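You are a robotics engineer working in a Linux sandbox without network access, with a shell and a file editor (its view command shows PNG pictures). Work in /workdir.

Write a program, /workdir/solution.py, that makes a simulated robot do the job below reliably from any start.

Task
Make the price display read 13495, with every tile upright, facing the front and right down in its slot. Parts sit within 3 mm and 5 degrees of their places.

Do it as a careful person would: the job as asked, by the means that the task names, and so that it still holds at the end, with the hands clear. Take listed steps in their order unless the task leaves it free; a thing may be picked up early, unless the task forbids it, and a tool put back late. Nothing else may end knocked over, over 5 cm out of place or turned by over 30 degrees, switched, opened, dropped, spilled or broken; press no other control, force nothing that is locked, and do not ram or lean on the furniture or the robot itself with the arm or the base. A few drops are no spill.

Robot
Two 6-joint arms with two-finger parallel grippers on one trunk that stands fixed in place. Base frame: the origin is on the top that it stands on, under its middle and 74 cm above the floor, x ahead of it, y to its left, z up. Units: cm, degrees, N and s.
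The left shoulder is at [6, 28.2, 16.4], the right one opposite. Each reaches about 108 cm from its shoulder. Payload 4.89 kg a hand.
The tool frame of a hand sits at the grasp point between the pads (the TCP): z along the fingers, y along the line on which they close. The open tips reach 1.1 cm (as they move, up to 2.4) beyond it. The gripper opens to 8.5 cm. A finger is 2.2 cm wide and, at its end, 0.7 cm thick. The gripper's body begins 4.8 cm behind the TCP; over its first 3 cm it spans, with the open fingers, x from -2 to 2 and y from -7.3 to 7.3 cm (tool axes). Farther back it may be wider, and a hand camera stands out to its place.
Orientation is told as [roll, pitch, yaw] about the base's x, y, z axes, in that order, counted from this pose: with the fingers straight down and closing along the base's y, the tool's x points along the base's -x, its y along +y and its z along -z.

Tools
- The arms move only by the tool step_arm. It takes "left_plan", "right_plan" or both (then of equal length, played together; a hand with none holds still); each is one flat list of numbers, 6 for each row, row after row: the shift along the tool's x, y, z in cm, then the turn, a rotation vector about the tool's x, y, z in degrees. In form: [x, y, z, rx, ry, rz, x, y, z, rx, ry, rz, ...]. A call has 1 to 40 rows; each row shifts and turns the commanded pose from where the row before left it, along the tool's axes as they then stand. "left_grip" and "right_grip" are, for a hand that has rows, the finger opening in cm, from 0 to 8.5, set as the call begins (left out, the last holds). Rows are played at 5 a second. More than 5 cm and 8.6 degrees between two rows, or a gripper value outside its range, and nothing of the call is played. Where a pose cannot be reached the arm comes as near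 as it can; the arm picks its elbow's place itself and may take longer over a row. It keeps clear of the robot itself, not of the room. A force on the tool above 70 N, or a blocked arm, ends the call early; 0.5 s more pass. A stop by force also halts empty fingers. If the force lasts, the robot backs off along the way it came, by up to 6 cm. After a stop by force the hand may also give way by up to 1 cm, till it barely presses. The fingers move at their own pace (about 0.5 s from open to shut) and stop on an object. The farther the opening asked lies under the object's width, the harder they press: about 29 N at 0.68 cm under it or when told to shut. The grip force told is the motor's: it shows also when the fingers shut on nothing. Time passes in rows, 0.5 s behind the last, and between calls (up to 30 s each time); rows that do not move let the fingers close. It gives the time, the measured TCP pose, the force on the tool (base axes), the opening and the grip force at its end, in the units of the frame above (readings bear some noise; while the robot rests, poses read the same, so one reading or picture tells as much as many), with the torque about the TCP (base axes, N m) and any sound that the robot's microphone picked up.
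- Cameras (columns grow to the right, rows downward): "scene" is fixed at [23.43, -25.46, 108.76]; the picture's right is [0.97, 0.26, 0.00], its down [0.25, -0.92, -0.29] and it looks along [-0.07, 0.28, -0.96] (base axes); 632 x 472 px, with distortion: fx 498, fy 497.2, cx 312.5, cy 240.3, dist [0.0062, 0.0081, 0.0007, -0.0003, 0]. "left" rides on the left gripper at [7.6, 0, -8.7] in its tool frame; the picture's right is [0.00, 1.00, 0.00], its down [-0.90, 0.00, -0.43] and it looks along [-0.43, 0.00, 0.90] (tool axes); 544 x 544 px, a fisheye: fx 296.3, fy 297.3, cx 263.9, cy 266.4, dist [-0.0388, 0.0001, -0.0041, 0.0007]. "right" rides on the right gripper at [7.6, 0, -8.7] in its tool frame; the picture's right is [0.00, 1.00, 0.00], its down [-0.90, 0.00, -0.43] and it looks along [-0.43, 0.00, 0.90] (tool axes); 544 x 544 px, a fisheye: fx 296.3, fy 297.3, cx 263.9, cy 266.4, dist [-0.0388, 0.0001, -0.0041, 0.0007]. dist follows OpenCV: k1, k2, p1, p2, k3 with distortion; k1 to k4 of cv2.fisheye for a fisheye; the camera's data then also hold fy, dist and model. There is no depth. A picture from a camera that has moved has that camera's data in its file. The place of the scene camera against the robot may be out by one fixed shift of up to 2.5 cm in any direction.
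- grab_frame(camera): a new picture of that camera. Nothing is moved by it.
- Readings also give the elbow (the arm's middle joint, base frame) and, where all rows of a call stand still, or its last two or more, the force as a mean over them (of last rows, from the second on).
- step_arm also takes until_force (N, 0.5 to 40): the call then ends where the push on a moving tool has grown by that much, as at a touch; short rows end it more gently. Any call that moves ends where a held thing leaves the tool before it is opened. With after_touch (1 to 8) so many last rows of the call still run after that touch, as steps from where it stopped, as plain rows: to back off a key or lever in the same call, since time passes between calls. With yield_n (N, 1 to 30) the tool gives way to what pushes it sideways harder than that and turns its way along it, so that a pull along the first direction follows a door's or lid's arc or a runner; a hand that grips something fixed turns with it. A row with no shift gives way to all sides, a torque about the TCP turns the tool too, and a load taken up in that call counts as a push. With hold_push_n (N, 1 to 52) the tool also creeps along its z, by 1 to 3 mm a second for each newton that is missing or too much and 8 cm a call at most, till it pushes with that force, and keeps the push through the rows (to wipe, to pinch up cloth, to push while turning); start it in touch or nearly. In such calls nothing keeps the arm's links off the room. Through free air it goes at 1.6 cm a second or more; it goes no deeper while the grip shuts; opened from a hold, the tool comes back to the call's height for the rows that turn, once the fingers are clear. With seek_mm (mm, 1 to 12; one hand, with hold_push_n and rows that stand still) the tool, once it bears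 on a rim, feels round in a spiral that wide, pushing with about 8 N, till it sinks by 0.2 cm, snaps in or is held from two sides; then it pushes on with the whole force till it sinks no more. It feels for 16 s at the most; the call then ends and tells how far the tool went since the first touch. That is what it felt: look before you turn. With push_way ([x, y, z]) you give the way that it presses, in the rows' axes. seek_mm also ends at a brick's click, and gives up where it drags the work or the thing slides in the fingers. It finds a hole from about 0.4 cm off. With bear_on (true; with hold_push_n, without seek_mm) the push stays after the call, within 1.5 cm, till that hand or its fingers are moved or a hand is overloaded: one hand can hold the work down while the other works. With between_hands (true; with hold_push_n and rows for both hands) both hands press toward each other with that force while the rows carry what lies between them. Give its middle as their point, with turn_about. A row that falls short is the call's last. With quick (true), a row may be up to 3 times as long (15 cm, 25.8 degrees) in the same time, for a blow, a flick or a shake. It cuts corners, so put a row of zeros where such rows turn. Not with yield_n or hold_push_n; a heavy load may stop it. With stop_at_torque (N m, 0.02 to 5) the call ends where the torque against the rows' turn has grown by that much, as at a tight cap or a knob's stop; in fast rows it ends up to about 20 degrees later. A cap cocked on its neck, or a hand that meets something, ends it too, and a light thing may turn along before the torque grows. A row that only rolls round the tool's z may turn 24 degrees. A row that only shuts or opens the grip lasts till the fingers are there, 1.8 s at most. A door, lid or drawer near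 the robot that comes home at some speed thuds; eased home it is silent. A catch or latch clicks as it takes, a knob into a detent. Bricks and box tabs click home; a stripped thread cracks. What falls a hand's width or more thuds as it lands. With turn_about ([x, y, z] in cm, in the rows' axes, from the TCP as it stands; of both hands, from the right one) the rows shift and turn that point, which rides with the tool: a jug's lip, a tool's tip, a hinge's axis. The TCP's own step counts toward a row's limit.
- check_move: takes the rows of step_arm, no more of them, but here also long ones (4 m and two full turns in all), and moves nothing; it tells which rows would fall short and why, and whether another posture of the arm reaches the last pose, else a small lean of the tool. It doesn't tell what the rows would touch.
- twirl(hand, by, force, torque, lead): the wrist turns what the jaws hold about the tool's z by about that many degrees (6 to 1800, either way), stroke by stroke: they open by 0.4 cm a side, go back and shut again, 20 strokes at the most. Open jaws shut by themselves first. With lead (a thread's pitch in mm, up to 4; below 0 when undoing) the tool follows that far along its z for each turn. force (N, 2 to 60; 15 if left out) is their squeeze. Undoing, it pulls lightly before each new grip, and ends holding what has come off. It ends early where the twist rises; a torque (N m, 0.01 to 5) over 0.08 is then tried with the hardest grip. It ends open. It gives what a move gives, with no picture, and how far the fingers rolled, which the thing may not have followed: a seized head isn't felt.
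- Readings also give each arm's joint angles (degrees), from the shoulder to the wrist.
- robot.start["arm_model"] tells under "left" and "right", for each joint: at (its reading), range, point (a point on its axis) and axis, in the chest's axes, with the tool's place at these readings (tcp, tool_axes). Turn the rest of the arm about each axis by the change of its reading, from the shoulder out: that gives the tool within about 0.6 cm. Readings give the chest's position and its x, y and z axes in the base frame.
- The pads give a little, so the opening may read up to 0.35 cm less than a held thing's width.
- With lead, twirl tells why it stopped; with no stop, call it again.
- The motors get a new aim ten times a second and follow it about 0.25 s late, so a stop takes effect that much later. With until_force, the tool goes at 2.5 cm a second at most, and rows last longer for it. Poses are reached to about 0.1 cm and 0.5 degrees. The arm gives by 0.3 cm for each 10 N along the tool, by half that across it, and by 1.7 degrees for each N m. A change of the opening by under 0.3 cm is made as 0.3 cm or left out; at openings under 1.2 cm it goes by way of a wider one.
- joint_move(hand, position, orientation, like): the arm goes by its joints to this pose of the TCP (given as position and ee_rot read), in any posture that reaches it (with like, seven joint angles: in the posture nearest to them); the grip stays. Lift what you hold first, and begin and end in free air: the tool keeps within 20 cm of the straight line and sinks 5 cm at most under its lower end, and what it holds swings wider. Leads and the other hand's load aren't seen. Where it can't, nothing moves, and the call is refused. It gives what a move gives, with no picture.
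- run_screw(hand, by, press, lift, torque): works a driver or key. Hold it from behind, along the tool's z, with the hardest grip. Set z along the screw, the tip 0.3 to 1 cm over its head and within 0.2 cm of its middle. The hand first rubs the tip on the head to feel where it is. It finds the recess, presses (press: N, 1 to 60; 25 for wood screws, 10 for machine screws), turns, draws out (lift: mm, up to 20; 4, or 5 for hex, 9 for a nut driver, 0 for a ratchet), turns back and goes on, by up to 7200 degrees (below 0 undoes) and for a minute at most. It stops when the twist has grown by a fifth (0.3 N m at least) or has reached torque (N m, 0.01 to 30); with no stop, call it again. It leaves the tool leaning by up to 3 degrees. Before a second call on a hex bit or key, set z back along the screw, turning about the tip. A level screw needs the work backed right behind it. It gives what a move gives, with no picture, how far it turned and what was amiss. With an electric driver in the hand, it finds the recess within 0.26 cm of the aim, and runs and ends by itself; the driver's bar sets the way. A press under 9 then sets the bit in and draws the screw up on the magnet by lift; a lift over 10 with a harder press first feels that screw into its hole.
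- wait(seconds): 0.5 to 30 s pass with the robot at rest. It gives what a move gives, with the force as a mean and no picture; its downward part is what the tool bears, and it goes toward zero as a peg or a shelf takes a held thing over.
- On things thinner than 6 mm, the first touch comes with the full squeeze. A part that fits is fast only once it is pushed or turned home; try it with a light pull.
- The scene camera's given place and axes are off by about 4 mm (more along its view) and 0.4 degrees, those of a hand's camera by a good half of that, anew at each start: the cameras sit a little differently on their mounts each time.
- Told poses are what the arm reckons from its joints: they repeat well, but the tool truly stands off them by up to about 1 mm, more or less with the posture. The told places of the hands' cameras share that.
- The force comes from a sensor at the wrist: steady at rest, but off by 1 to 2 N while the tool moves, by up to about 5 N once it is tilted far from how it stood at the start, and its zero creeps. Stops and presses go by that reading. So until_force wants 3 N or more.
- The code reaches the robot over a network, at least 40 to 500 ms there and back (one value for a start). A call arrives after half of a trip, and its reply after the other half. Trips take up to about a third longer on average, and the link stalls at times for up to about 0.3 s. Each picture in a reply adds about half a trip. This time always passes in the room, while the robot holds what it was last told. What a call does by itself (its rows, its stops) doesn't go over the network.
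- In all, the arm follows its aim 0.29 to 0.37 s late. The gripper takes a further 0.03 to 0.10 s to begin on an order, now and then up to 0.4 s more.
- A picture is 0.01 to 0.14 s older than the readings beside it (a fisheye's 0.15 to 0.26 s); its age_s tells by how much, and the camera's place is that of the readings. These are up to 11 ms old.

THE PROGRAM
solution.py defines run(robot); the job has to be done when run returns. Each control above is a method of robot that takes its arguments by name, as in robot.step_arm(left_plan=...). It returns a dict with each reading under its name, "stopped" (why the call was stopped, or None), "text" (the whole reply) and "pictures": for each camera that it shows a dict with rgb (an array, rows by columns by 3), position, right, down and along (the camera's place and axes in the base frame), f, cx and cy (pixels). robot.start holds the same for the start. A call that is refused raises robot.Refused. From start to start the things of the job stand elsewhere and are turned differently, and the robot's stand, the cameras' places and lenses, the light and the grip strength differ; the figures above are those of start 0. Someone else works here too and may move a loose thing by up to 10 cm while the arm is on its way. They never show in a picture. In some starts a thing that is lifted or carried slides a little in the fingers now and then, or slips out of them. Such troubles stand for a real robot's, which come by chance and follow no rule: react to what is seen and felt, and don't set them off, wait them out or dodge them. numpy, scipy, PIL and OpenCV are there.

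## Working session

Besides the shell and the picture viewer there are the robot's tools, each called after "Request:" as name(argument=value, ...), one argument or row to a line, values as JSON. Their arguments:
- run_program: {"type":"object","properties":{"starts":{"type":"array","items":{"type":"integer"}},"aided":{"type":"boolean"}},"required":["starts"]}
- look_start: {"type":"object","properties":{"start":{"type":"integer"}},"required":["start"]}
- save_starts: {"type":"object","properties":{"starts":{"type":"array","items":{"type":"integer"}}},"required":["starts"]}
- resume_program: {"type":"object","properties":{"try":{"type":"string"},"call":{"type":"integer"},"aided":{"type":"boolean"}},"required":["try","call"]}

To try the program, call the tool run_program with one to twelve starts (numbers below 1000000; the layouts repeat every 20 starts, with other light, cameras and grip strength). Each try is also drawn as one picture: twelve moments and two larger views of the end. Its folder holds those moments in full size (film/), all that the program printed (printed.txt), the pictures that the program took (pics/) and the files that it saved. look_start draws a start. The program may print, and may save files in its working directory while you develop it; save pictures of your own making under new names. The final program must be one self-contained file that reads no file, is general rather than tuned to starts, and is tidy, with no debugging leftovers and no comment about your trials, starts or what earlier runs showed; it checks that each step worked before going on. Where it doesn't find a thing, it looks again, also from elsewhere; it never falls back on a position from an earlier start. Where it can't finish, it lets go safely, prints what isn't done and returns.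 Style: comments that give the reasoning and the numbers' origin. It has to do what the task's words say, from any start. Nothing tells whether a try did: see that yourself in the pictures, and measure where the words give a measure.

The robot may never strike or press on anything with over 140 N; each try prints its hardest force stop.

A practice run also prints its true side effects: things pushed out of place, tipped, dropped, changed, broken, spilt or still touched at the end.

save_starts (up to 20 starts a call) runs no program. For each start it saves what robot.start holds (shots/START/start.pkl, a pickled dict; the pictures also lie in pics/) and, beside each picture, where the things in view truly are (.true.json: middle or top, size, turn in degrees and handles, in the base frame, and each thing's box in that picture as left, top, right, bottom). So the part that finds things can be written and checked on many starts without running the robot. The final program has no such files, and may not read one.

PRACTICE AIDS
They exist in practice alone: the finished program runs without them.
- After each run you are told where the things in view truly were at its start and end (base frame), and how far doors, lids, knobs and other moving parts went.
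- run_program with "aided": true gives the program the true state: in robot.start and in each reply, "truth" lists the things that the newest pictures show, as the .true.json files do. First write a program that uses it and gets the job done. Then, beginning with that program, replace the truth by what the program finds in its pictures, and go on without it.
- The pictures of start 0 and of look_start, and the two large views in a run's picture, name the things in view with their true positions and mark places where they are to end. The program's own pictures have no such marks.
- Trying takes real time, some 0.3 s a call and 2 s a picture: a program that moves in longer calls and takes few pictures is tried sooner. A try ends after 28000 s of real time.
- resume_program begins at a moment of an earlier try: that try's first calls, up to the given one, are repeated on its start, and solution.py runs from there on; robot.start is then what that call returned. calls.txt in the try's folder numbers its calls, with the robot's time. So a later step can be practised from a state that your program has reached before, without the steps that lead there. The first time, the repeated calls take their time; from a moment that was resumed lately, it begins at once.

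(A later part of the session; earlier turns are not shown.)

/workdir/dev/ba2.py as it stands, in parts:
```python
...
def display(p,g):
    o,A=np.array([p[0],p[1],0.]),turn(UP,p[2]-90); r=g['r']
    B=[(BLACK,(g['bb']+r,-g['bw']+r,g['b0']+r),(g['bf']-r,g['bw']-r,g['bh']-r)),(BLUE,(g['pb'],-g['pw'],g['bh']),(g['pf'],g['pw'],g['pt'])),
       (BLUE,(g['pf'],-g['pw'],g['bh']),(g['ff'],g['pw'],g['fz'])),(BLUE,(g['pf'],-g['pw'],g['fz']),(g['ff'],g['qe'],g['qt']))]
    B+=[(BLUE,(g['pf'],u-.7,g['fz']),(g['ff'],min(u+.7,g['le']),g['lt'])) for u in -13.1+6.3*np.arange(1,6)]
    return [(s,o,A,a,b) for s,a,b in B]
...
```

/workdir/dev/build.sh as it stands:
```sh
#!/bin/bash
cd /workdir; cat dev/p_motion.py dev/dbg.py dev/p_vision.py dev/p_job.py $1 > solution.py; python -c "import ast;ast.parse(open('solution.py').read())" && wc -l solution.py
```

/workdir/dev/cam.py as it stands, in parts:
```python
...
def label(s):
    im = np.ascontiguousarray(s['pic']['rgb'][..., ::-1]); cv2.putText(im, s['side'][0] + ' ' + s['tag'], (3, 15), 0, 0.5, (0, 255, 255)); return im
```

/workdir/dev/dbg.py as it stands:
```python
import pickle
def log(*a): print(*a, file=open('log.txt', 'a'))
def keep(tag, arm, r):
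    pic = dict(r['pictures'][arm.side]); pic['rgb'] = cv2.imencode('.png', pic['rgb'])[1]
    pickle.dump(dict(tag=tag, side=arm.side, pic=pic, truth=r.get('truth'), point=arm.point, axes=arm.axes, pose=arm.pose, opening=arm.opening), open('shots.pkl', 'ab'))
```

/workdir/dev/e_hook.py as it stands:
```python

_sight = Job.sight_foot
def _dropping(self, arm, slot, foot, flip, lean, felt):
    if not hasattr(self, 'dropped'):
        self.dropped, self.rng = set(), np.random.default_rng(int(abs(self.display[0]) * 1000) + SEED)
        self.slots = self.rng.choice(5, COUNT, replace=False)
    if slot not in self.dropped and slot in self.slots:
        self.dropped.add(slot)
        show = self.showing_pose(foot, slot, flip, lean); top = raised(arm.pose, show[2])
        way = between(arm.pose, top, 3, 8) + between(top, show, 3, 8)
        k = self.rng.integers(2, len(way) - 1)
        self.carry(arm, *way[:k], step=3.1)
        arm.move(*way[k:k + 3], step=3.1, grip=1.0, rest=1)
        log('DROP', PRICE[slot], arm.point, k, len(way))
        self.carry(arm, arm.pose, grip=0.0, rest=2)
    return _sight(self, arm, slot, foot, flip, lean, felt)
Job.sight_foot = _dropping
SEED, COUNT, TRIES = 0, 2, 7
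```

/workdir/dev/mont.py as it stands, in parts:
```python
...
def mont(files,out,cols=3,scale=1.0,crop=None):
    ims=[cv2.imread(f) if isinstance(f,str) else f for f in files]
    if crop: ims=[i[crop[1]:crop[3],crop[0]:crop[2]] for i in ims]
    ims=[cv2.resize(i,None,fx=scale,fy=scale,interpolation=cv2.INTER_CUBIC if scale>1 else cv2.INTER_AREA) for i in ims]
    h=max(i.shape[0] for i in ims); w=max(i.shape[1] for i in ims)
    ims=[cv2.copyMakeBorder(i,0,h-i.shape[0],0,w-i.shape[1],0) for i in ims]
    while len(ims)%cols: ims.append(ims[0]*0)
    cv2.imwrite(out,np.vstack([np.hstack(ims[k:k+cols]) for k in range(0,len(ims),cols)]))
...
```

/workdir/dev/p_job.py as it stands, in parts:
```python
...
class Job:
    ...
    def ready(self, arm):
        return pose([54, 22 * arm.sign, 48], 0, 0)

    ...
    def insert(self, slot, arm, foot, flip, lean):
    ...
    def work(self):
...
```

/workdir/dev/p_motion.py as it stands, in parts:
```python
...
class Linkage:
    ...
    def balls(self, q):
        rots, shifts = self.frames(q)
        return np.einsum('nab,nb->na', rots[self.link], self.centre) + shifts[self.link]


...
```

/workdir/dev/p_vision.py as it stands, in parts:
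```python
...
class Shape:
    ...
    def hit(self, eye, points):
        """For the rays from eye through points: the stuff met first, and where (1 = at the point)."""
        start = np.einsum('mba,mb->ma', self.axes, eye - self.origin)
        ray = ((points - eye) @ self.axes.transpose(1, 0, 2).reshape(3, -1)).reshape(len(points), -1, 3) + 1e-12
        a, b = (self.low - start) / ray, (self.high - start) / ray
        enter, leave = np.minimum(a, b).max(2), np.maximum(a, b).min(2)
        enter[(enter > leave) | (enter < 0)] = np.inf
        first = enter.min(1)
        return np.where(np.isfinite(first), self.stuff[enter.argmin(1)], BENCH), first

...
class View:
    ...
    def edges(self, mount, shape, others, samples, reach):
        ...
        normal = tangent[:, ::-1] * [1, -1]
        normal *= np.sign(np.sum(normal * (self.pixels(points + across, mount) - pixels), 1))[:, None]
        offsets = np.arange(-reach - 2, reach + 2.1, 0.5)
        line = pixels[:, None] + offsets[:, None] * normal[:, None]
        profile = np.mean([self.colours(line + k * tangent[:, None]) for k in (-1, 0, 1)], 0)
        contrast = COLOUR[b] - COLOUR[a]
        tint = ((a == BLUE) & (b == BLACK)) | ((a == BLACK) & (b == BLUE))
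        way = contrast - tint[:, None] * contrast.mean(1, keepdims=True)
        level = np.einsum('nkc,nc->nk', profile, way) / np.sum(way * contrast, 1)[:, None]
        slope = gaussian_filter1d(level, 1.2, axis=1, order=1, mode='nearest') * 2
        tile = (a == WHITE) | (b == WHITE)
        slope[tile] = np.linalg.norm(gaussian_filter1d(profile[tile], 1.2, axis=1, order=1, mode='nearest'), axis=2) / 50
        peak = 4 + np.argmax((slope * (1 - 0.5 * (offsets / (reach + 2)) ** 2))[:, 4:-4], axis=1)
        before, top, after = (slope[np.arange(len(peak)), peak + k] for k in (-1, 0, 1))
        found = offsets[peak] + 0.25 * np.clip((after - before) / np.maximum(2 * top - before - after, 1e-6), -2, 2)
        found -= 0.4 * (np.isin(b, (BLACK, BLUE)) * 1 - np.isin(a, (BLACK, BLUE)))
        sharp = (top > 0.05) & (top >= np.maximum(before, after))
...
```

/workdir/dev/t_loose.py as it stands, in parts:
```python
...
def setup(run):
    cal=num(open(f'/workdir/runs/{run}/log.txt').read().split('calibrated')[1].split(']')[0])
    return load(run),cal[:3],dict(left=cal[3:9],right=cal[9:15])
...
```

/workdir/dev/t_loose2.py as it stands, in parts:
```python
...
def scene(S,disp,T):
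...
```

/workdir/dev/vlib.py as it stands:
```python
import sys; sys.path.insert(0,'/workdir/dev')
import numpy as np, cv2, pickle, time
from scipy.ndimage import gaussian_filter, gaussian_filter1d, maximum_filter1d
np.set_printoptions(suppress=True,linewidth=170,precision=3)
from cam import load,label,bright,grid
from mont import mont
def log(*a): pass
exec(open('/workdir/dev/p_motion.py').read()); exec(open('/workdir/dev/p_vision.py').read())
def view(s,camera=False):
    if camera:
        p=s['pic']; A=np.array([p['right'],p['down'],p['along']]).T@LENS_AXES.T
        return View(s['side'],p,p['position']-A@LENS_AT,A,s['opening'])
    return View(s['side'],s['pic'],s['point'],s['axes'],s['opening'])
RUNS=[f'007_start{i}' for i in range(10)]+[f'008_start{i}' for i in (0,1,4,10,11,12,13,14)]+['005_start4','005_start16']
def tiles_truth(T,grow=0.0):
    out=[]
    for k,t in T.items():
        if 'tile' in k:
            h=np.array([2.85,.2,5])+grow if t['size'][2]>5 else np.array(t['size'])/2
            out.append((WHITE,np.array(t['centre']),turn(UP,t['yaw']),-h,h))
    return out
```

```bash
cd /workdir && grep -A4 -E "^(=== drag)" runs/014_start16/log.txt | cut -c1-185 | head -17; grep -E "^(found|pickup)" runs/014_start16/log.txt | cut -c1-200 | head -6; echo; grep -A9 -E "^=== pickup" runs/014_start9/log.txt | head -10| cut -c1-185; echo;  grep -A12 -E "^=== pickup" runs/014_start11/log.txt | tail -27 | head -13| cut -c1-185; cd dev; python - <<'E'
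from t_loose import *
ims=[]
S,disp,M=setup('014_start3'); L=[s for s in S if s['tag']=='lost']
print(L[0]['T'].get('digit three tile'), [s['T'].get('digit three tile') is not None for s in L[:32]])
ims+=[label(L[i]) for i in (0,3,4,7)]
S,disp,M=setup('014_start16'); L=[s for s in S if s['tag']=='lost']
ims+=[label(L[0]),label(L[-4])]
mont(ims,'/workdir/pics/m.png',3,0.75)
E
```

```text
=== drag left [  37.9   26.     3.9 -135.   -20.     0. ] [-2.4  5.5  0. ]
move left [  37.91   25.97    2.38 -135.    -20.      0.  ] -> [37.92 25.96  5.41] [0.2, -19.8, -135.1] F [ 0.6 -0.4 -0.5] op 0.0 t 411.5 stopped in row 7 (left hand): the force on the 
move left [  35.5    31.46    5.4  -135.    -20.      0.  ] -> [35.06 31.08  3.63] [0.2, -19.9, -135.1] F [ 1.3 -0.6  0.2] op 0.0 t 414.6  MISS 
move left [  35.06   31.08   24.   -135.    -20.      0.  ] -> [35.05 31.04 24.  ] [-0.3, -19.9, -134.9] F [ 1.  -0.2 -1. ] op 0.0 t 417.7   
SETBACK the fingers had no room to take the fallen tile
--
=== drag left [  37.9   25.9    3.9 -135.   -20.     0. ] [-2.4  5.5  0. ]
move left [  37.92   25.94    2.41 -135.    -20.      0.  ] -> [38.01 25.91  5.65] [0.0, -20.1, -134.8] F [0.1 0.3 0.4] op 0.0 t 451.0 stopped in row 6 (left hand): the force on the too
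move left [  35.52   31.43    5.66 -135.    -20.      0.  ] -> [35.1  31.03  3.84] [-0.1, -20.1, -134.8] F [ 1.   0.  -0.7] op 0.0 t 454.2  MISS 
move left [  35.1    31.03   24.   -135.    -20.      0.  ] -> [34.98 31.02 24.02] [0.2, -19.6, -135.4] F [ 0.6 -0.5 -1.2] op 0.0 t 457.4   
SETBACK the fingers had no room to take the fallen tile
--
=== drag left [  37.9   25.9    4.  -135.   -20.     0. ] [-2.4  5.5  0. ]
move left [  37.93   25.93    2.47 -135.    -20.      0.  ] -> [37.97 25.87  5.61] [-0.1, -20.0, -134.9] F [0.6 0.3 0.3] op 0.0 t 496.8 stopped in row 7 (left hand): the force on the to
move left [  35.52   31.42    5.62 -135.    -20.      0.  ] -> [35.1  30.98  3.81] [-0.2, -20.0, -134.9] F [ 1.1 -0.2 -0.8] op 0.0 t 499.9  MISS 
move left [  35.1    30.98   24.   -135.    -20.      0.  ] -> [35.   30.98 23.97] [0.3, -20.2, -135.0] F [ 1.1 -0.5 -0.6] op 0.0 t 503.0   
SETBACK the fingers had no room to take the fallen tile
found None [[-0.03, -0.17, -0.98], [1.0, 0.07, -0.04], [0.07, -0.98, 0.17], [37.33, 25.39, 1.13]]
pickup options 0 {'left': [(0, -15), (0, -30)], 'right': [(0, 0), (-180, 0), (0, -15), (-180, -15), (0, -30)]}
found None [[-0.06, -0.18, -0.98], [-1.0, -0.06, 0.07], [-0.08, 0.98, -0.17], [37.34, 25.36, 1.16]]
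pickup options 0 {'left': [(0, -15), (0, -30)], 'right': [(0, 0), (-180, 0), (0, -15), (-180, -15), (0, -30)]}
found None [[-0.03, -0.18, -0.98], [1.0, 0.07, -0.04], [0.07, -0.98, 0.18], [37.35, 25.35, 1.21]]
pickup options 0 {'left': [(0, -15), (0, -30)], 'right': [(0, 0), (-180, 0), (0, -15), (-180, -15), (0, -30)]}

=== pickup left [22.4 14.2  6.  93.7  0.1 -2.9] 0.4 gap 2.44 [[-0.0, -0.0, -1.0], [-1.0, 0.0, 0.0], [-0.0, 1.0, 0.0], [0.0, -3.25, 0.0]]
travel left [21.9 14.2 24.  93.7  0.1 -2.9] room 1.9 2
move left [21.92 14.23 24.   93.7   0.14 -2.87] -> [21.9  14.26 23.95] [-2.7, 0.3, 93.7] F [ 0.1  0.7 -0.1] op 1.55 t 194.0   
move left [22.12 14.23 11.   93.7   0.14 -2.87] -> [22.08 14.22 10.99] [-2.9, 0.0, 93.7] F [0.1 0.1 0.6] op 1.55 t 196.1   
move left [22.37 14.23  6.01 93.7   0.14 -2.87] -> [22.34 14.26  6.12] [-3.0, 0.1, 93.7] F [0.1 0.  0.7] op 1.55 t 200.1   
depth -0.12
move left [22.37 14.23  6.01 93.7   0.14 -2.87] -> [22.34 14.26  6.12] [-3.0, 0.1, 93.7] F [-0.1  0.   0.6] op 0.41 t 201.6   
move left [22.37 14.23  8.51 93.7   0.14 -2.87] -> [22.3  14.24  8.61] [-3.0, 0.1, 93.7] F [ 0.4  0.1 -0.6] op 0.41 t 203.6   
move left [22.37 14.23 26.   93.7   0.14 -2.87] -> [22.37 14.29 26.08] [-2.9, 0.0, 93.7] F [ 0.4 -0.1 -0.2] op 0.41 t 206.1   
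meet 0 6 4.0 5.3 [ 35.   2.  30. -90. -45.   0.] [ 35.  -3.  31. -90.  45.   0.]

=== pickup left [33.7 40.5  3.5  5.8 -0.5 -0. ] 5.7 gap 1.63 [[0.26, 0.0, 0.97], [0.0, 1.0, -0.0], [-0.97, -0.0, 0.26], [1.48, 0.0, -2.01]]
travel left [33.6 40.5 24.   5.8 -0.5 -0. ] room 0.2 1
move left [ 3.358e+01  4.054e+01  2.400e+01  5.840e+00 -4.800e-01 -4.000e-02] -> [33.59 40.5  23.98] [-0.2, -0.6, 5.8] F [ 0.4  0.  -0.2] op 6.92 t 488.5   
move left [ 3.362e+01  4.055e+01  8.540e+00  5.840e+00 -4.800e-01 -4.000e-02] -> [33.58 40.58  8.56] [-0.2, -0.6, 5.8] F [ 0.  -0.2  0.1] op 6.92 t 490.8   
move left [ 3.366e+01  4.055e+01  2.740e+00  5.840e+00 -4.800e-01 -4.000e-02] -> [33.64 40.6   2.69] [-0.2, -0.6, 5.8] F [-0.5  0.1  0.2] op 6.92 t 495.4   
depth 0.85
move left [ 3.366e+01  4.055e+01  2.740e+00  5.840e+00 -4.800e-01 -4.000e-02] -> [33.66 40.6   2.71] [-0.1, -0.2, 5.8] F [-0.6 -0.1  0.6] op 5.68 t 496.9   
move left [ 3.366e+01  4.055e+01  5.240e+00  5.840e+00 -4.800e-01 -4.000e-02] -> [33.59 40.58  5.23] [0.0, -0.1, 5.8] F [-0.1 -0.3 -0.4] op 5.68 t 498.7   
move left [ 3.366e+01  4.055e+01  2.600e+01  5.840e+00 -4.800e-01 -4.000e-02] -> [33.7  40.53 26.01] [0.0, -0.1, 5.8] F [-0.2  0.1 -0.8] op 5.68 t 501.6   
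meet 0 6 3.7 -inf [ 45.   2.  27.  80.  51. -12.] [ 44.  -3.  31. 186.   4. -52.]
meet 0 14 3.8 -inf [ 53.   2.  27.  80.  51. -12.] [ 52.  -3.  31. 186.   4. -52.]
meet 25 6 3.5 6.6 [ 45.   2.  27. 105.  51. -12.] [  46.   -3.   31. -149.    4.  -52.]
move left [ 44.65   1.81  27.49 105.38  51.32 -11.6 ] -> [44.69  1.83 27.54] [-18.2, 50.2, 91.3] F [-0.7  0.1 -1.3] op 5.68 t 506.0   
{'name': 'digit three tile', 'centre': [28.9, -15.7, 2.9], 'size': [5.7, 0.4, 10.0], 'yaw': 98.0, 'tilt': 90, 'foot_top_z': [0.0, 5.7]} [True, True, True, True, True, True, True, True, True, True, True, True, True, True, True, True, True, True, True, True, True, True, True, True, True, True, True, True, True, True, True, True]
```

View /workdir/pics/m.png

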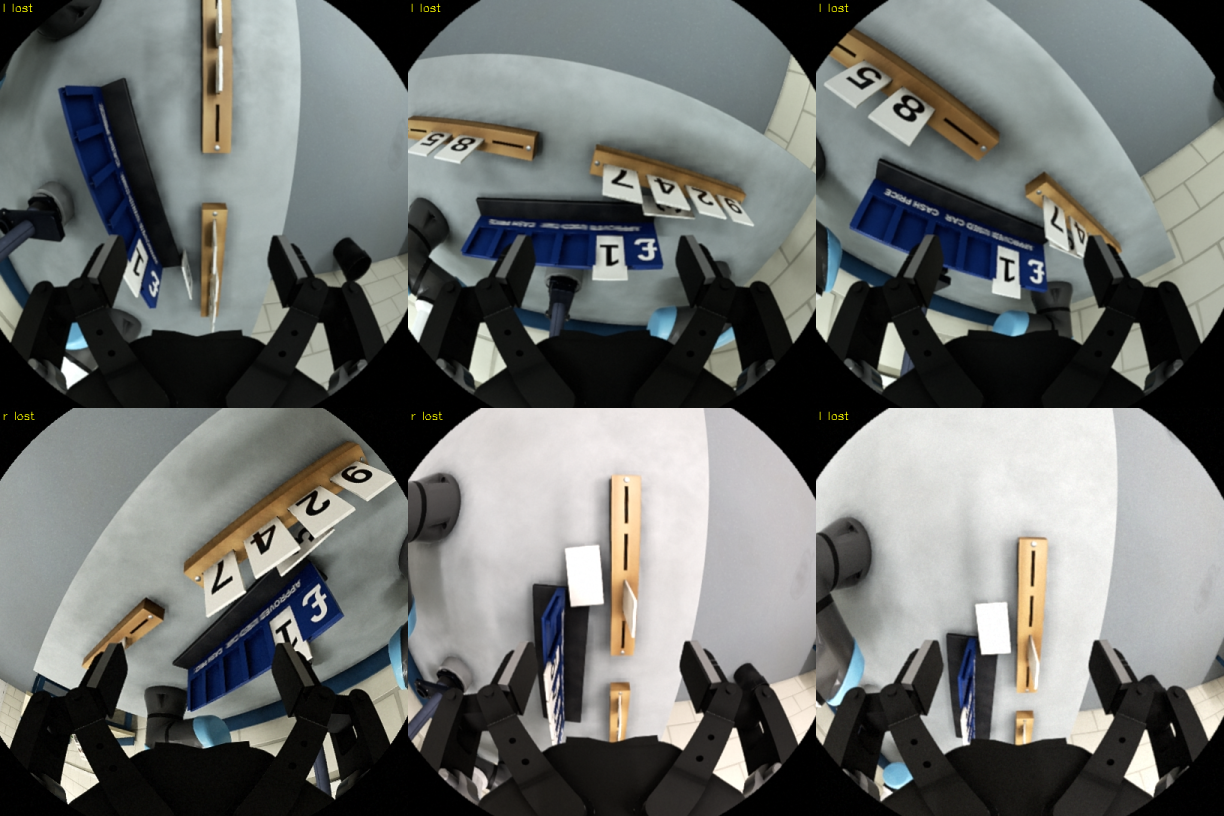

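```bash
cd /workdir
cat > dev/f1_motion.py <<'E'
"""Set the price display to 13495.

The display and the racked tiles are found in the pictures of the hand cameras. Each tile is taken by its top,
carried over its slot and lowered into it under a force limit. The display is read after every tile, and the next
step follows from what is read. A tile that has fallen is looked for, picked up as it lies and passed from hand to
hand till one of them has it by the top again.

Units are cm, degrees and N, in the base frame. A "frame" is a 4 x 4 matrix of axes and origin.
"""
from itertools import product

import cv2
import numpy as np
from scipy.ndimage import gaussian_filter, gaussian_filter1d, maximum_filter1d
from scipy.spatial.distance import cdist
from scipy.spatial.transform import Rotation

PRICE = (1, 3, 4, 9, 5)

# The things' own measures, taken from close pictures of them. The axes of a tile and of the display are
# front, right (as one reads) and up. The racks are screwed to the bench in a row along y; their tiles face +x.
HALF_TILE = np.array([0.2, 2.85, 5.0])
THICKNESS, WIDTH = 2 * HALF_TILE[:2]
RACKED_Z = 5.8                          # middle of a tile that stands in a rack
FIRST_SLOT, SLOT_PITCH = -9.95, 6.3     # middles of the slots, to the right of the display's middle
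FLOOR_Z, MOUTH_Z = 5.0, 12.4            # floor and mouth of a slot
CARRY_Z = 18.0                          # foot of a carried tile: 3 cm over the tops of those that are set

# From the robot's data.
HANDS = ('left', 'right')
UP = np.array([0.0, 0.0, 1.0])
FINGERS_DOWN = np.diag([-1.0, 1.0, -1.0])
TIPS, HALF_FINGER = 2.4, 1.1            # reach of the shut tips beyond the TCP; half a finger's width
LENS_AT = np.array([7.6, 0, -8.75])     # a hand camera's place, and its right, down and along, in the tool frame
LENS_AXES = np.array([[0, 1, 0], [-0.9027, 0, -0.4303], [-0.4303, 0, 0.9027]]).T


class Setback(Exception):
    """A step did not work. The job goes on from a new look at the display."""


# ---------------------------------------------------------------------------------------------------- poses

def unit(v):
    return v / np.linalg.norm(v)


def turn(axis, degrees):
    """The rotation matrix about a unit axis (Rodrigues)."""
    x, y, z = axis
    cross = np.array([[0, -z, y], [z, 0, -x], [-y, x, 0]])
    angle = np.radians(degrees)
    return np.eye(3) + np.sin(angle) * cross + (1 - np.cos(angle)) * cross @ cross


def frame(point, axes):
    return np.r_[np.c_[axes, point], [[0, 0, 0, 1]]]


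def pose(point, yaw, lean, roll=0):
    """A pose of the TCP. Its camera looks toward the yaw; a lean below 0 tips the hand to the camera's side.

    The yaw is not wrapped, so the way between two poses also says which way round the wrist turns.
    """
    return np.array([*point, yaw, lean, roll], float)


def axes_of(p):
    return turn(UP, p[3]) @ turn([1, 0, 0], p[5]) @ turn([0, 1, 0], p[4]) @ FINGERS_DOWN


def raised(p, z):
    return pose([p[0], p[1], z], *p[3:])


def advanced(p, distance):
    """The pose that lies so far along the fingers."""
    return pose(p[:3] + distance * axes_of(p)[:, 2], *p[3:])


def between(a, b, step, degrees):
    """Even steps from pose a to pose b, none longer than step nor turning by more than degrees."""
    d = b - a
    # With a roll, the axes of yaw and lean are not at right angles, and their turns partly add up.
    angle = np.sqrt(d[3:] @ d[3:] + 2 * abs(d[3] * d[4]) * np.sin(np.radians(max(abs(a[5]), abs(b[5])))))
    count = max(1, int(np.ceil(max(np.linalg.norm(d[:3]) / step, angle / degrees))))
    return [a + d * (k + 1) / count for k in range(count)]


def along_way(start, way, step, degrees):
    return [p for a, b in zip([start, *way], way) for p in between(a, b, step, degrees)]


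def box_gap(points, origin, axes, low, high):
    local = (points - origin) @ axes
    return np.linalg.norm(np.maximum(np.maximum(low - local, local - high), 0), axis=-1)


# ---------------------------------------------------------------------------------------------------- the arms

JOINTS = [0, 1, 3, 4, 5, 6]     # of the seven angles that are told, the third is fixed


class Linkage:
    """An arm's joints, from the robot's model, clad in balls. The robot does not keep its links off the room."""

    def __init__(self, start, side):
        model, chest = start['arm_model'][side], np.array(start['chest position'])
        self.at, self.range = np.array(model['at'])[JOINTS], np.array(model['range'])[JOINTS]
        self.point = np.array(model['point'])[JOINTS] + chest
        self.axis = np.array([unit(np.array(model['axis'][j])) for j in JOINTS])
        self.tcp = np.array(model['tcp']) + chest
        self.tool = Rotation.from_matrix(np.array(model['tool_axes']).T).as_matrix()

        def on_tool(*place):
            return self.tcp + self.tool @ place

        base, shoulder, elbow, wrist1, wrist2, flange = self.point
        out, fingers = unit(shoulder - base), self.tool[:, 2]
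        outer_elbow, wrist3 = elbow + out * np.dot(shoulder - elbow, out), flange - 10 * fingers
        # (last joint that moves it, one end, other end, radius); the radii are those of the housings in pictures.
        rods = [(0, base - 12 * UP, base + 2 * UP, 6.5), (1, base, shoulder + 2.5 * out, 6.3),
                (1, shoulder, outer_elbow, 5.0), (2, elbow, outer_elbow + 2 * out, 6.0), (2, elbow, wrist1, 4.2),
                (3, wrist1 - 2 * out, wrist2 + 1.5 * out, 4.5), (4, wrist2 - 2 * unit(wrist3 - wrist2), wrist3, 4.5),
                (4, wrist3 - 2 * fingers, flange, 4.5), (5, flange, on_tool(0, 0, -8), 4.0),
                (5, on_tool(0, -4.5, -6), on_tool(0, 4.5, -6), 2.0), (5, on_tool(0, 0, -4), on_tool(0, 0, -1), 2.0),
                (5, on_tool(7.6, 0, -9.7), on_tool(4, 0, -12), 2.8)]
        balls = np.array([(link, *(a + k * (b - a)), radius) for link, a, b, radius in rods
                          for k in np.linspace(0, 1, int(np.linalg.norm(b - a) / 2.5) + 2)])
        self.link, self.centre, self.radius = balls[:, 0].astype(int), balls[:, 1:4], balls[:, 4]

    def motions(self, angles):
        """The turn and the shift that take each link from the model's posture to this one."""
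        rotation, shift, rotations, shifts = np.eye(3), np.zeros(3), [], []
        for axis, point, angle in zip(self.axis, self.point, angles - self.at):
            step = turn(axis, angle)
            shift, rotation = shift + rotation @ (point - step @ point), rotation @ step
            rotations.append(rotation)
            shifts.append(shift)
        return np.array(rotations), np.array(shifts)

    def balls(self, angles):
        rotations, shifts = self.motions(angles)
        return np.einsum('nab,nb->na', rotations[self.link], self.centre) + shifts[self.link]

    def solve(self, p, angles):
        """The angles near these that reach pose p, by damped Newton steps. None at a joint's end or full stretch."""
        angles, goal, lever = np.array(angles, float), axes_of(p), 30   # a turn counts as its arc over a hand's length
        for _ in range(25):
            rotations, shifts = self.motions(angles)
            tcp, tool = rotations[5] @ self.tcp + shifts[5], rotations[5] @ self.tool
            miss = np.r_[p[:3] - tcp, lever * Rotation.from_matrix(goal @ tool.T).as_rotvec()]
            if np.linalg.norm(miss) < 0.05:
                free = np.all((angles > self.range[:, 0] + 3) & (angles < self.range[:, 1] - 3)) and angles[2] > 15
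                return angles if free else None
            axis = np.einsum('jab,jb->ja', rotations, self.axis)
            point = np.einsum('jab,jb->ja', rotations, self.point) + shifts
            slopes = np.c_[np.cross(axis, tcp - point), lever * axis]
            step = np.degrees(np.linalg.solve(slopes @ slopes.T + 0.1 * np.eye(6), slopes @ miss))
            angles += step * min(1, 20 / np.abs(step).max())
        return None


class Arm:
    """Moves one arm through poses of the base frame, and keeps its readings and what it holds."""

    def __init__(self, robot, side):
        self.robot, self.side, self.sign = robot, side, 1 if side == 'left' else -1
        self.linkage = Linkage(robot.start, side)
        self.read(robot.start)
        self.pose = pose(self.point, robot.start[side + '_ee_rot'][2], 0)
        self.aim = self.point, self.axes    # the robot's commanded pose, from which the rows count
        self.held = None                    # the frame of the tile in the fingers, in the tool's
        self.width = None                   # and its width between the pads
        # A parked arm points ahead, high over its shoulder, which leaves all of the bench to the other one.
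        self.ready, self.parked = pose([54, 22 * self.sign, 48], 0, 0), pose([56, 24.5 * self.sign, 70], 0, -70)
        self.ready_joints = self.linkage.solve(self.ready, self.linkage.at)
        self.parked_joints = self.linkage.solve(self.parked, self.ready_joints)

    def read(self, reply):
        self.point = np.array(reply[self.side + '_position'], float)
        self.axes = Rotation.from_euler('xyz', reply[self.side + '_ee_rot'], degrees=True).as_matrix() @ FINGERS_DOWN
        self.tool = frame(self.point, self.axes)
        self.joints = np.array(reply[self.side + '_joint angles'])[JOINTS]
        self.opening = reply[self.side + '_opening']

    def is_parked(self):
        return self.pose[2] > self.ready[2] + 7

    def pose_at(self, tool):
        """The pose of a tool frame, its yaw wrapped to the side on which this wrist has more room."""
        yaw, roll, lean = Rotation.from_matrix(tool[:3, :3] @ FINGERS_DOWN).as_euler('ZXY', degrees=True)
        limit = 180 + 20 * self.sign
        return pose(tool[:3, 3], (yaw + limit) % 360 - limit, lean, roll)

    def rows(self, poses):
        rows, (point, axes) = [], self.aim
        for p in poses:
            rows += [*axes.T @ (p[:3] - point), *Rotation.from_matrix(axes.T @ axes_of(p)).as_rotvec(degrees=True)]
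            point, axes = p[:3], axes_of(p)
        return {self.side + '_plan': [float(value) for value in rows]}

    def can_follow(self, way):
        return 'fall short' not in self.robot.check_move(**self.rows(along_way(self.pose, way, 100, 60)))['text']

    def move(self, *way, step=4.0, grip=None, rest=0, **limits):
        """Go through these poses, by step cm a row, then stand for rest rows. False if the arm ended elsewhere."""
        # A row may turn by 8.6 degrees, so an aim that is turned off the pose is set right by a row of its own.
        poses = [self.pose] if np.linalg.norm(self.aim[1] - axes_of(self.pose)) > 0.015 else []
        poses += along_way(self.pose, way, step, 7.9) + [way[-1]] * rest
        fingers = {} if grip is None else {self.side + '_grip': float(grip)}
        for first in range(0, len(poses), 40):
            part = poses[first:first + 40]
            reply = self.robot.step_arm(**self.rows(part), **fingers, **limits)
            self.read(reply)
            if reply['stopped'] or np.linalg.norm(self.point - part[-1][:3]) > 0.5:
                self.note_stop(part)
                return False
            self.pose = part[-1]
            point, axes = self.pose[:3], axes_of(self.pose)
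            if not limits and self.point[2] > 19:
                # In free air the arm stands at its aim. Going half way to the readings takes out what a stop has
                # left unknown of the aim, and little of their noise comes in.
                error = Rotation.from_matrix(axes.T @ self.axes).as_rotvec()
                point, axes = (point + self.point) / 2, axes @ Rotation.from_rotvec(error / 2).as_matrix()
            self.aim = point, axes
        return True

    def note_stop(self, way):
        """The aim stays where the call was stopped: at the nearest place of its way, or off it at the readings."""
        self.pose = min([self.pose] + along_way(self.pose, way, 0.02, 0.5),
                        key=lambda p: np.linalg.norm(p[:3] - self.point) + np.linalg.norm(axes_of(p) - self.axes))
        self.aim = self.pose[:3], axes_of(self.pose)
        if np.linalg.norm(self.pose[:3] - self.point) > 0.5:
            self.pose, self.aim = pose(self.point, *self.pose[3:]), (self.point, self.axes)


E
cat > dev/f2_vision.py <<'E'
# ---------------------------------------------------------------------------------------------------- seeing shapes

# What things are made of, and roughly its colour. No edge is looked for beside what is IGNORED.
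BENCH, BLACK, BLUE, WHITE, WOOD, IGNORED = range(6)
COLOUR = np.array([[150, 155, 155], [40, 40, 42], [20, 45, 115], [235, 235, 230], [185, 135, 75], [0, 0, 0]], float)


class Shape:
    """Boxes, each given as (stuff, origin, axes, low corner, high corner)."""

    def __init__(self, boxes):
        self.stuff, self.origin, self.axes, self.low, self.high = (np.array(column) for column in zip(*boxes))

    def hit(self, eye, points):
        """For the rays from the eye through the points: the stuff met first, and where (1 is at the point)."""
        start = np.einsum('mba,mb->ma', self.axes, eye - self.origin)
        rays = ((points - eye) @ self.axes.transpose(1, 0, 2).reshape(3, -1)).reshape(len(points), -1, 3) + 1e-12
        a, b = (self.low - start) / rays, (self.high - start) / rays
        enter, leave = np.minimum(a, b).max(2), np.maximum(a, b).min(2)
        enter[(enter > leave) | (enter < 0)] = np.inf
        first = enter.min(1)
        return np.where(np.isfinite(first), self.stuff[enter.argmin(1)], BENCH), first

    def outline(self, spacing=0.7):
        """Samples along all edges: their box, their place in it (0 to 1 by axis), the axis that the edge follows."""
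        samples = []
        for box, size in enumerate(self.high - self.low):
            for axis, corner in product(range(3), product((0.0, 1.0), repeat=2)):
                count = int(size[axis] / spacing + 0.5)
                samples += [(box, *np.insert(corner, axis, (k + 0.5) / count), axis) for k in range(count)]
        samples = np.array(samples)
        return samples[:, 0].astype(int), samples[:, 1:4], samples[:, 4].astype(int)

    def points(self, box, place):
        local = self.low[box] + place * (self.high - self.low)[box]
        return self.origin[box] + np.einsum('nab,nb->na', self.axes[box], local)


class View:
    """A picture of a hand camera.

    The camera's place is reckoned from the TCP's and from a mount: the shift and the rotation vector by which the
    camera sits off its nominal place. What is seen and where the fingers go then share the arm's own errors.
    """

    def __init__(self, side, picture, point, axes, opening):
        self.side, self.point, self.axes, self.lens = side, point, axes, picture
        self.image = picture['rgb'].astype(np.float32)
        # The gripper's body, its fingers and a tile between them hide part of the picture.
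        self.hand = [(IGNORED, point, axes, (-2.5, -9, -8), (2.5, 9, -2))]
        for y in (opening / 2 - 0.2, -opening / 2 - 2.2):
            self.hand.append((IGNORED, point, axes, (-1.3, y, -5), (1.3, y + 2.4, 2.7)))
        if abs(opening - THICKNESS) < 0.25:
            self.hand.append((IGNORED, point, axes, (-8, -0.45, 0), (7, 0.45, 14)))

    def eye(self, mount):
        return self.point + self.axes @ (LENS_AT + mount[:3])

    def facing(self, mount):
        return self.axes @ Rotation.from_rotvec(mount[3:], degrees=True).as_matrix() @ LENS_AXES

    def bend(self, angle):
        """OpenCV's fisheye model; its polynomial is held beyond the rim of the picture."""
        return angle * np.polyval([*self.lens['dist'][::-1], 1], np.minimum(angle, 1.2) ** 2)

    def pixels(self, points, mount):
        local = (points - self.eye(mount)) @ self.facing(mount)
        off = np.hypot(local[..., 0], local[..., 1]) + 1e-9
        flat = local[..., :2] * (self.bend(np.arctan2(off, local[..., 2])) / off)[..., None]
        return flat * [self.lens['f'], self.lens['fy']] + [self.lens['cx'], self.lens['cy']]

    def rays(self, pixels, mount):
        flat = (pixels - [self.lens['cx'], self.lens['cy']]) / [self.lens['f'], self.lens['fy']]
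        bent, angles = np.linalg.norm(flat, axis=-1, keepdims=True) + 1e-9, np.linspace(0, 1.2, 100)
        angle = np.interp(bent, self.bend(angles), angles)
        return np.c_[flat / bent * np.sin(angle), np.cos(angle)] @ self.facing(mount).T

    def inside(self, pixels):
        """The fisheye's circle lies whole within the 544 px of the picture up to this radius."""
        return np.linalg.norm(pixels - [self.lens['cx'], self.lens['cy']], axis=-1) < 255

    def colours(self, pixels):
        flat = pixels.reshape(-1, pixels.shape[-2], 2).astype(np.float32)
        return cv2.remap(self.image, flat, None, cv2.INTER_CUBIC).reshape(*pixels.shape[:-1], 3)

    def edges(self, mount, shape, scene, samples, reach):
        """Look for a shape's outline within reach pixels of where it should be.

        Gives the box, place, pixel and edge normal of the samples that were found, and how many should show.
        """
        box, place, axis = samples
        eye, points, along = self.eye(mount), shape.points(box, place), shape.axes[box, :, axis]
        pixels = self.pixels(points, mount)
        across = np.cross(points - eye, along)      # scaled to one pixel
        across *= (np.linalg.norm(points - eye, axis=1) / np.linalg.norm(across, axis=1) / self.lens['f'])[:, None]
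        # An edge shows where nothing hides it and it parts two stuffs that reach on for 2 px to either side.
        seen = np.flatnonzero(self.inside(pixels))
        if len(seen):
            seen = seen[scene.hit(eye, points[seen])[1] > 0.998]
        if len(seen):
            far_a, a, b, far_b = (scene.hit(eye, points[seen] + k * across[seen])[0] for k in (-2, -0.1, 0.1, 2))
            clean = (a != b) & (a == far_a) & (b == far_b) & (a != IGNORED) & (b != IGNORED)
            seen, a, b = seen[clean], a[clean], b[clean]
        box, place, points, pixels, along, across = (v[seen] for v in (box, place, points, pixels, along, across))
        if not len(seen):
            return box, place, pixels, pixels, 0
        tangent = self.pixels(points + 0.01 * along, mount) - pixels
        tangent /= np.linalg.norm(tangent, axis=1)[:, None]
        normal = tangent[:, ::-1] * [1, -1]
        normal *= np.sign(np.sum(normal * (self.pixels(points + across, mount) - pixels), 1))[:, None]
        offsets = np.arange(-reach - 2, reach + 2.1, 0.5)
        line = pixels[:, None] + offsets[:, None] * normal[:, None]
        profiles = np.mean([self.colours(line + k * tangent[:, None]) for k in (-1, 0, 1)], 0)
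        shift, sharp = find_steps(profiles, offsets, a, b)
        return box[sharp], place[sharp], (pixels + shift[:, None] * normal)[sharp], normal[sharp], len(seen)

    def ink(self, mount, centre, right, up, half_width, half_height):
        """How much darker than its ground a patch of a plane is, as seen square on, GRAIN cm to the pixel."""
        across, down = (np.arange(-round(h / GRAIN), round(h / GRAIN) + 1) * GRAIN for h in (half_width, half_height))
        pixels = self.pixels(centre + across[None, :, None] * right - down[:, None, None] * up, mount)
        face = self.colours(pixels)[..., 0] * self.inside(pixels)
        ground = cv2.morphologyEx(face, cv2.MORPH_CLOSE, np.ones((13, 13)))     # 2 cm: wider than any stroke
        return (ground - face) / (ground + 20)


def find_steps(profiles, offsets, a, b):
    """Where in each row of colours stuff a gives way to stuff b, and whether there is a clear step at all."""
    contrast = COLOUR[b] - COLOUR[a]
    dark_a, dark_b = np.isin(a, (BLACK, BLUE)), np.isin(b, (BLACK, BLUE))
    # Blue and black differ by their tint; which is brighter depends on the light.
    way = contrast - (dark_a & dark_b)[:, None] * contrast.mean(1, keepdims=True)
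    level = np.einsum('nkc,nc->nk', profiles, way) / np.sum(way * contrast, 1)[:, None]
    slope = 2 * gaussian_filter1d(level, 1.2, axis=1, order=1, mode='nearest')
    # A tile in shade is darker than the bench, so any change of colour counts there.
    tile = (a == WHITE) | (b == WHITE)
    slope[tile] = np.linalg.norm(gaussian_filter1d(profiles[tile], 1.2, axis=1, order=1, mode='nearest'), axis=2) / 50
    # The steepest place, with the nearer ones favoured, refined by a parabola through its neighbours.
    peak = 4 + np.argmax((slope * (1 - 0.5 * (offsets / offsets[-1]) ** 2))[:, 4:-4], axis=1)
    before, top, after = (slope[np.arange(len(peak)), peak + k] for k in (-1, 0, 1))
    shift = offsets[peak] + 0.25 * np.clip((after - before) / np.maximum(2 * top - before - after, 1e-6), -2, 2)
    # The lens blurs light, not grey levels, which moves an edge by about 0.4 px into its dark side.
    return shift - 0.4 * (1 * dark_b - dark_a), (top > 0.05) & (top >= np.maximum(before, after))


def fit(views, model, guess, spread, others, reaches):
    """Move a model's outline onto the edges in the pictures, looking within fewer pixels in each round.

    model(x) gives boxes and camera mounts; spread says how far x may be from the guess; others may hide the boxes.
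    Gives x and the share of the outline that lies within a pixel of an edge (less, if little of it is in view).
    """
    guess = np.array(guess, float)
    x, samples, stiffness = guess.copy(), Shape(model(guess)[0]).outline(), np.power(spread, -2.0)

    def misses(y):
        boxes, mounts = model(y)
        shape = Shape(boxes)
        return np.concatenate([np.sum((view.pixels(shape.points(box, place), mounts[view.side]) - pixels) * normal, 1)
                               for view, (box, place, pixels, normal, _) in zip(views, found)])

    for reach in reaches:
        boxes, mounts = model(x)
        found = [view.edges(mounts[view.side], Shape(boxes), Shape([*boxes, *view.hand, *others]), samples, reach)
                 for view in views]
        slopes = np.array([(misses(x + 1e-3 * e) - misses(x)) / 1e-3 for e in np.eye(len(x))])
        for scale in (1, 0.5, 0.25, 0.25):      # Cauchy weights, narrowed step by step, shed the stray edges
            miss = misses(x)
            weighted = slopes / (1 + (miss / (scale * reach)) ** 2)
            x -= np.linalg.solve(weighted @ slopes.T + np.diag(stiffness), weighted @ miss + stiffness * (x - guess))
    return x, np.sum(np.abs(misses(x)) < 1) / (sum(count for *_, count in found) + 20)


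def display_boxes(place):
    """The display at (x, y, yaw): its foot, back plate, lower strip, currency field and the slots' dividers."""
    parts = [(BLACK, (-5.25, -19.15, 0.4), (5.25, 19.15, 1.4)), (BLUE, (-0.6, -19.2, 1.4), (-0.2, 19.2, MOUTH_Z)),
             (BLUE, (-0.2, -19.2, 1.4), (0.8, 19.2, 5.4)), (BLUE, (-0.2, -19.2, 5.4), (0.8, -12.4, MOUTH_Z))]
    dividers = FIRST_SLOT + SLOT_PITCH * (np.arange(5) + 0.5)
    parts += [(BLUE, (-0.2, right - 0.7, 5.4), (0.8, right + 0.7, MOUTH_Z)) for right in dividers]
    return [(stuff, np.array([*place[:2], 0]), turn(UP, place[2] - 90), low, high) for stuff, low, high in parts]


def seek_display(views, mounts):
    """A score (0 to 1) and rough place of the display: a line, as long as it, that is blue up to its height."""
    grid = np.stack(np.meshgrid(np.arange(-10, 70, 0.5), np.arange(-60, 70, 0.5), 0, indexing='ij'), -1)[:, :, 0]
    levels = [(z, 0.1) for z in np.linspace(2, 12, 10)] + [(0, -0.3), (13.5, -0.3)]
    blue = 0
    for view, (z, weight) in product(views, levels):
        pixels = view.pixels(grid + z * UP, mounts[view.side])
        rgb = view.colours(pixels)
        # The plate has about twice as much blue as red or green; a colour cast gives under a fifth more.
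        excess = (rgb[..., 2] - rgb[..., :2].max(-1)) / (rgb[..., 2] + 20)
        blue += weight * np.clip(4 * (excess - 0.2), 0, 1) * view.inside(pixels) / len(views)
    along, places = np.arange(-23, 23.1, 0.25), []
    on_plate = np.abs(along) < 19.2
    for yaw in range(44, 137, 2):       # its front is within 45 degrees of the tiles'
        kernel = np.zeros((97, 97))
        cells = np.round(48 + 2 * along[:, None] * turn(UP, yaw)[:2, 0]).astype(int)
        np.add.at(kernel, tuple(cells.T), np.where(on_plate, 1, -1) / on_plate.sum())
        score = cv2.filter2D(blue, -1, kernel, borderType=cv2.BORDER_CONSTANT)
        places.append((score.max(), *grid[np.unravel_index(score.argmax(), score.shape)][:2], yaw))
    score, *place = max(places)
    return score, np.array(place)


def find_corner(view, mount, corner):
    """How far under its expected place the lower corner of a held tile shows; 0 if it does not show.

    The camera sees the tile edge on, as a white strip that ends at that corner.
    """
    drops, sideways = np.arange(-3, 5, 0.025), np.arange(-0.7, 0.71, 0.025)
    points = corner - drops[:, None, None] * UP + sideways[:, None] * view.axes[:, 1]
    level = gaussian_filter(view.colours(view.pixels(points, mount)) @ [1.0, 0.5, -0.5], (8, 1.5), mode='nearest')
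    strip = level[:, np.abs(sideways) < 0.13].mean(1) - level[:, np.abs(sideways) > 0.45].mean(1)
    fall = strip[:-24] - strip[24:]     # over 0.6 cm; grain and shading make well under 18 grey levels of that
    return drops[12 + fall.argmax()] if fall.max() > 18 else 0.0


def tile_shaped(view, mount):
    """Guesses (centre, axes) for tiles that lie anyhow: light, even patches that a tile's face would just fill."""
    steep = np.sqrt(sum(gaussian_filter(view.image, (1, 1, 0), order) ** 2 for order in ((1, 0, 0), (0, 1, 0))).sum(2))
    rectangle = np.array([[1, 1, 0], [-1, 1, 0], [-1, -1, 0], [1, -1, 0]]) * HALF_TILE[[1, 2, 0]]
    guesses = []
    for limit in (2, 4, 8, 16):     # grey levels a pixel: white on a light bench is faint, white on black strong
        even = cv2.morphologyEx((steep < limit).astype(np.uint8), cv2.MORPH_OPEN, np.ones((3, 3)))
        _, labels, stats, _ = cv2.connectedComponentsWithStats(even, connectivity=4)
        # A face covers from some 150 px, seen aslant, to 15000 px, seen square on from 18 cm.
        for label in np.flatnonzero((stats[:, 4] > 150) & (stats[:, 4] < 15000)):
            patch = cv2.dilate((labels == label).astype(np.uint8), np.ones((5, 5)))
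            rim = cv2.findContours(patch, cv2.RETR_EXTERNAL, cv2.CHAIN_APPROX_NONE)[0][0][:, 0]
            if view.image[patch > 0].mean() < 80 or not view.inside(rim).all():
                continue
            # Edges are straight in the picture of a pinhole camera that is aimed at the patch.
            rays = view.rays(rim, mount)
            facing = Rotation.align_vectors(rays.mean(0), UP)[0].as_matrix()
            local = rays @ facing
            hull = cv2.convexHull((local[:, :2] / local[:, 2:]).astype(np.float32))
            corners = cv2.approxPolyN(hull, 4)[0]
            if len(corners) != 4 or cv2.contourArea(hull) < 0.85 * cv2.contourArea(corners):
                continue
            for first in (0, 1):
                _, *solutions = cv2.solvePnPGeneric(np.roll(rectangle, first, 0), corners.astype(float), np.eye(3),
                                                    None, flags=cv2.SOLVEPNP_IPPE)
                for rotation, shift, error in zip(*solutions):
                    centre = view.eye(mount) + facing @ shift[:, 0]
                    axes = (facing @ cv2.Rodrigues(rotation)[0])[:, [2, 0, 1]]
                    # Within 3 px of a tile's corners, and resting on the bench or on something low.
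                    if error[0] * view.lens['f'] < 3 and -3 < centre[2] - np.abs(axes[2]) @ HALF_TILE < 5:
                        guesses.append((centre, axes))
    return guesses


def fit_tile(views, mounts, centre, axes, others):
    """(share, centre, axes) of a loose tile near a guess. Its upper face is fitted, as its sides hardly show."""
    def model(x):
        half = HALF_TILE * [0.02, 1, 1]
        return [(WHITE, centre + x[:3], Rotation.from_rotvec(x[3:], degrees=True).as_matrix() @ axes, -half, half)], mounts

    x, share = fit(views, model, np.zeros(6), [1.5] * 3 + [10] * 3, others, (10, 6, 3, 2))
    _, face, turned, *_ = model(x)[0][0]
    seen_side = np.mean([np.sign((view.eye(mounts[view.side]) - face) @ turned[:, 0]) for view in views])
    middle = face - HALF_TILE[0] * seen_side * turned[:, 0]
    if middle[2] - np.abs(turned[2]) @ HALF_TILE < -0.6:    # partly within the bench: no tile
        share = 0
    elif middle[2] < 0.6 and abs(turned[2, 0]) > np.cos(np.radians(5)):     # nothing is so low as to prop it
        middle[2] = HALF_TILE[0]
        turned = Rotation.align_vectors(np.sign(turned[2, 0]) * UP, turned[:, 0])[0].as_matrix() @ turned
    return share, middle, turned


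def same_place(a, b, reach):
    """Whether two (centre, axes) are within reach and 16 degrees of one another, half turns aside."""
    return np.linalg.norm(a[0] - b[0]) < reach and np.abs(np.sum(a[1] * b[1], 0)).min() > 0.96


# ---------------------------------------------------------------------------------------------------- reading digits

GRAIN = 0.15                            # cm to the pixel of a tile's face; about what the cameras resolve
HALF_DIGIT = np.array([16, 20]) * GRAIN
# The middle lines of the digits' strokes, traced from the typeface: x, y, x, y, ... in mm from the tile's middle.
STROKES = [
    [[0, 20, 8, 16, 12, 5, 12, -8, 8, -20, 0, -23, -8, -20, -12, -8, -12, 5, -8, 16, 0, 20]],
    [[-11, 13, 2, 20, 2, -22], [-11, -22, 14, -23]],
    [[-13, 12, -6, 19, 0, 19, 8, 18, 12, 9, 8, 1, -7, -12, -14, -23, 13, -24]],
    [[-13, 13, -7, 19, 1, 20, 9, 17, 11, 9, 5, -1, -2, -1, 8, -4, 13, -13, 9, -21, -1, -24, -10, -21, -13, -16]],
    [[8, -24, 8, 19, 4, 20, -16, -13, 15, -14]],
    [[11, 20, -11, 19, -11, -1, -3, 2, 6, 2, 12, -3, 13, -14, 8, -21, -1, -24, -9, -21, -12, -17]],
    [[-10, -10, -10, -1, 3, 2, 11, -1, 14, -12, 10, -21, 1, -24, -8, -21, -12, -10, -12, 5, -8, 16, -1, 20, 8, 19,
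      12, 15]],
    [[-13, 19, 13, 18, 4, 2, -3, -13, -5, -24]],
    [[-4, -1, -8, 1, -12, 11, -9, 18, 0, 20, 9, 18, 12, 11, 8, 1, -3, -1, -8, -2, -14, -12, -10, -21, 0, -24, 10, -21,
      13, -12, 9, -3, 4, 0]],
    [[10, 6, 10, -3, -3, -6, -11, -3, -14, 8, -10, 17, -1, 20, 8, 17, 12, 6, 12, -9, 8, -20, 1, -24, -8, -23,
      -12, -19]]]
# The half turns that leave a tile's outline as it is.
ALIKE = [frame([0, 0, 0], np.diag(signs)) for signs in ([1, 1, 1], [1, -1, -1], [-1, 1, -1], [-1, -1, 1])]


def draw_digit(strokes):
    """Drawn at 10 px to the mm with strokes 8.2 mm wide, then shrunk to GRAIN and blurred as by the lens."""
    sheet = np.zeros((41 * 15, 33 * 15), np.float32)
    lines = [(np.reshape(stroke, (-1, 2)) * [10, -10] + [247, 307]).astype(np.int32) for stroke in strokes]
    cv2.polylines(sheet, lines, False, 0.75, 82)
    return cv2.GaussianBlur(cv2.resize(sheet, (33, 41), interpolation=cv2.INTER_AREA), (0, 0), 0.7)


DIGITS = [draw_digit(strokes) for strokes in STROKES]


def match_digits(view, mount, centre, right, up, slack):
    """Correlations by digit, row and column, within a slack (across, up) of the centre of a face.

    A digit correlates with itself by over 0.9 where its plane is known, and with clutter by under 0.6.
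    """
    ink = view.ink(mount, centre, right, up, *(HALF_DIGIT + slack))
    return np.array([cv2.matchTemplate(ink + 1, digit, cv2.TM_CCOEFF_NORMED) for digit in DIGITS])


def seek_tiles(view, mount):
    """(score, digit, centre) of racked tiles: planes along y are tried at every cm of x."""
    eye, sights = view.eye(mount), []
    for x in np.arange(10, eye[0] - 8, 1.0):
        centre = np.array([x, eye[1], RACKED_Z])
        scores = match_digits(view, mount, centre, np.array([0, 1, 0]), UP, (45, 0.6))
        best = scores.max((0, 1))
        for column in np.flatnonzero((best > 0.8) & (best == maximum_filter1d(best, 31))):
            digit, row = np.unravel_index(scores[:, :, column].argmax(), scores.shape[:2])
            ray = centre + GRAIN * np.array([0, column - len(best) // 2, scores.shape[1] // 2 - row]) - eye
            sights.append((best[column], int(digit), eye + ray * (RACKED_Z - eye[2]) / ray[2]))
    return sights


def align_digit(view, mount, digit, centre, axes, spread):
    """Shift and turn a tile, within spread, till its face shows the digit best. Gives centre, axes, correlation."""
    def moved(x):
        return centre + axes @ x[:3], axes @ Rotation.from_rotvec(x[3:], degrees=True).as_matrix()

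    def standard(image):
        return (image - image.mean()) / (image.std() + 1e-3)

    def misses(x):
        middle, turned = moved(x)
        front, right, up = turned.T
        face = view.ink(mount, middle + HALF_TILE[0] * front, right, up, *HALF_DIGIT)
        return np.r_[(standard(face) - standard(DIGITS[digit])).ravel(), x / spread]

    x = np.zeros(6)
    for _ in range(8):
        slopes = np.array([(misses(x + e) - misses(x - e)) / (2 * e.sum()) for e in np.diag([0.03] * 3 + [0.5] * 3)])
        x -= np.linalg.solve(slopes @ slopes.T, slopes @ misses(x))
    return *moved(x), 1 - np.mean(misses(x)[:-6] ** 2) / 2


def read_tile(views, mounts, tile):
    """The digit on a loose tile, or None, and its frame turned so that the digit stands upright on the front.

    Only the price's tiles are handled, so a 6 is taken for a 9 on its head.
    """
    sights = [(0.7, None, tile)]
    for view, turned in product(views, tile @ ALIKE):
        mount, (front, right, up, centre) = mounts[view.side], turned[:3].T
        if unit(view.eye(mount) - centre) @ front > 0.3:
            scores = match_digits(view, mount, centre + HALF_TILE[0] * front, right, up, (0.9, 0.9))
            sights += [(scores[digit].max(), digit, turned) for digit in PRICE]
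    return max(sights, key=lambda sight: sight[0])[1:]


E
```

```text
(no output)
```

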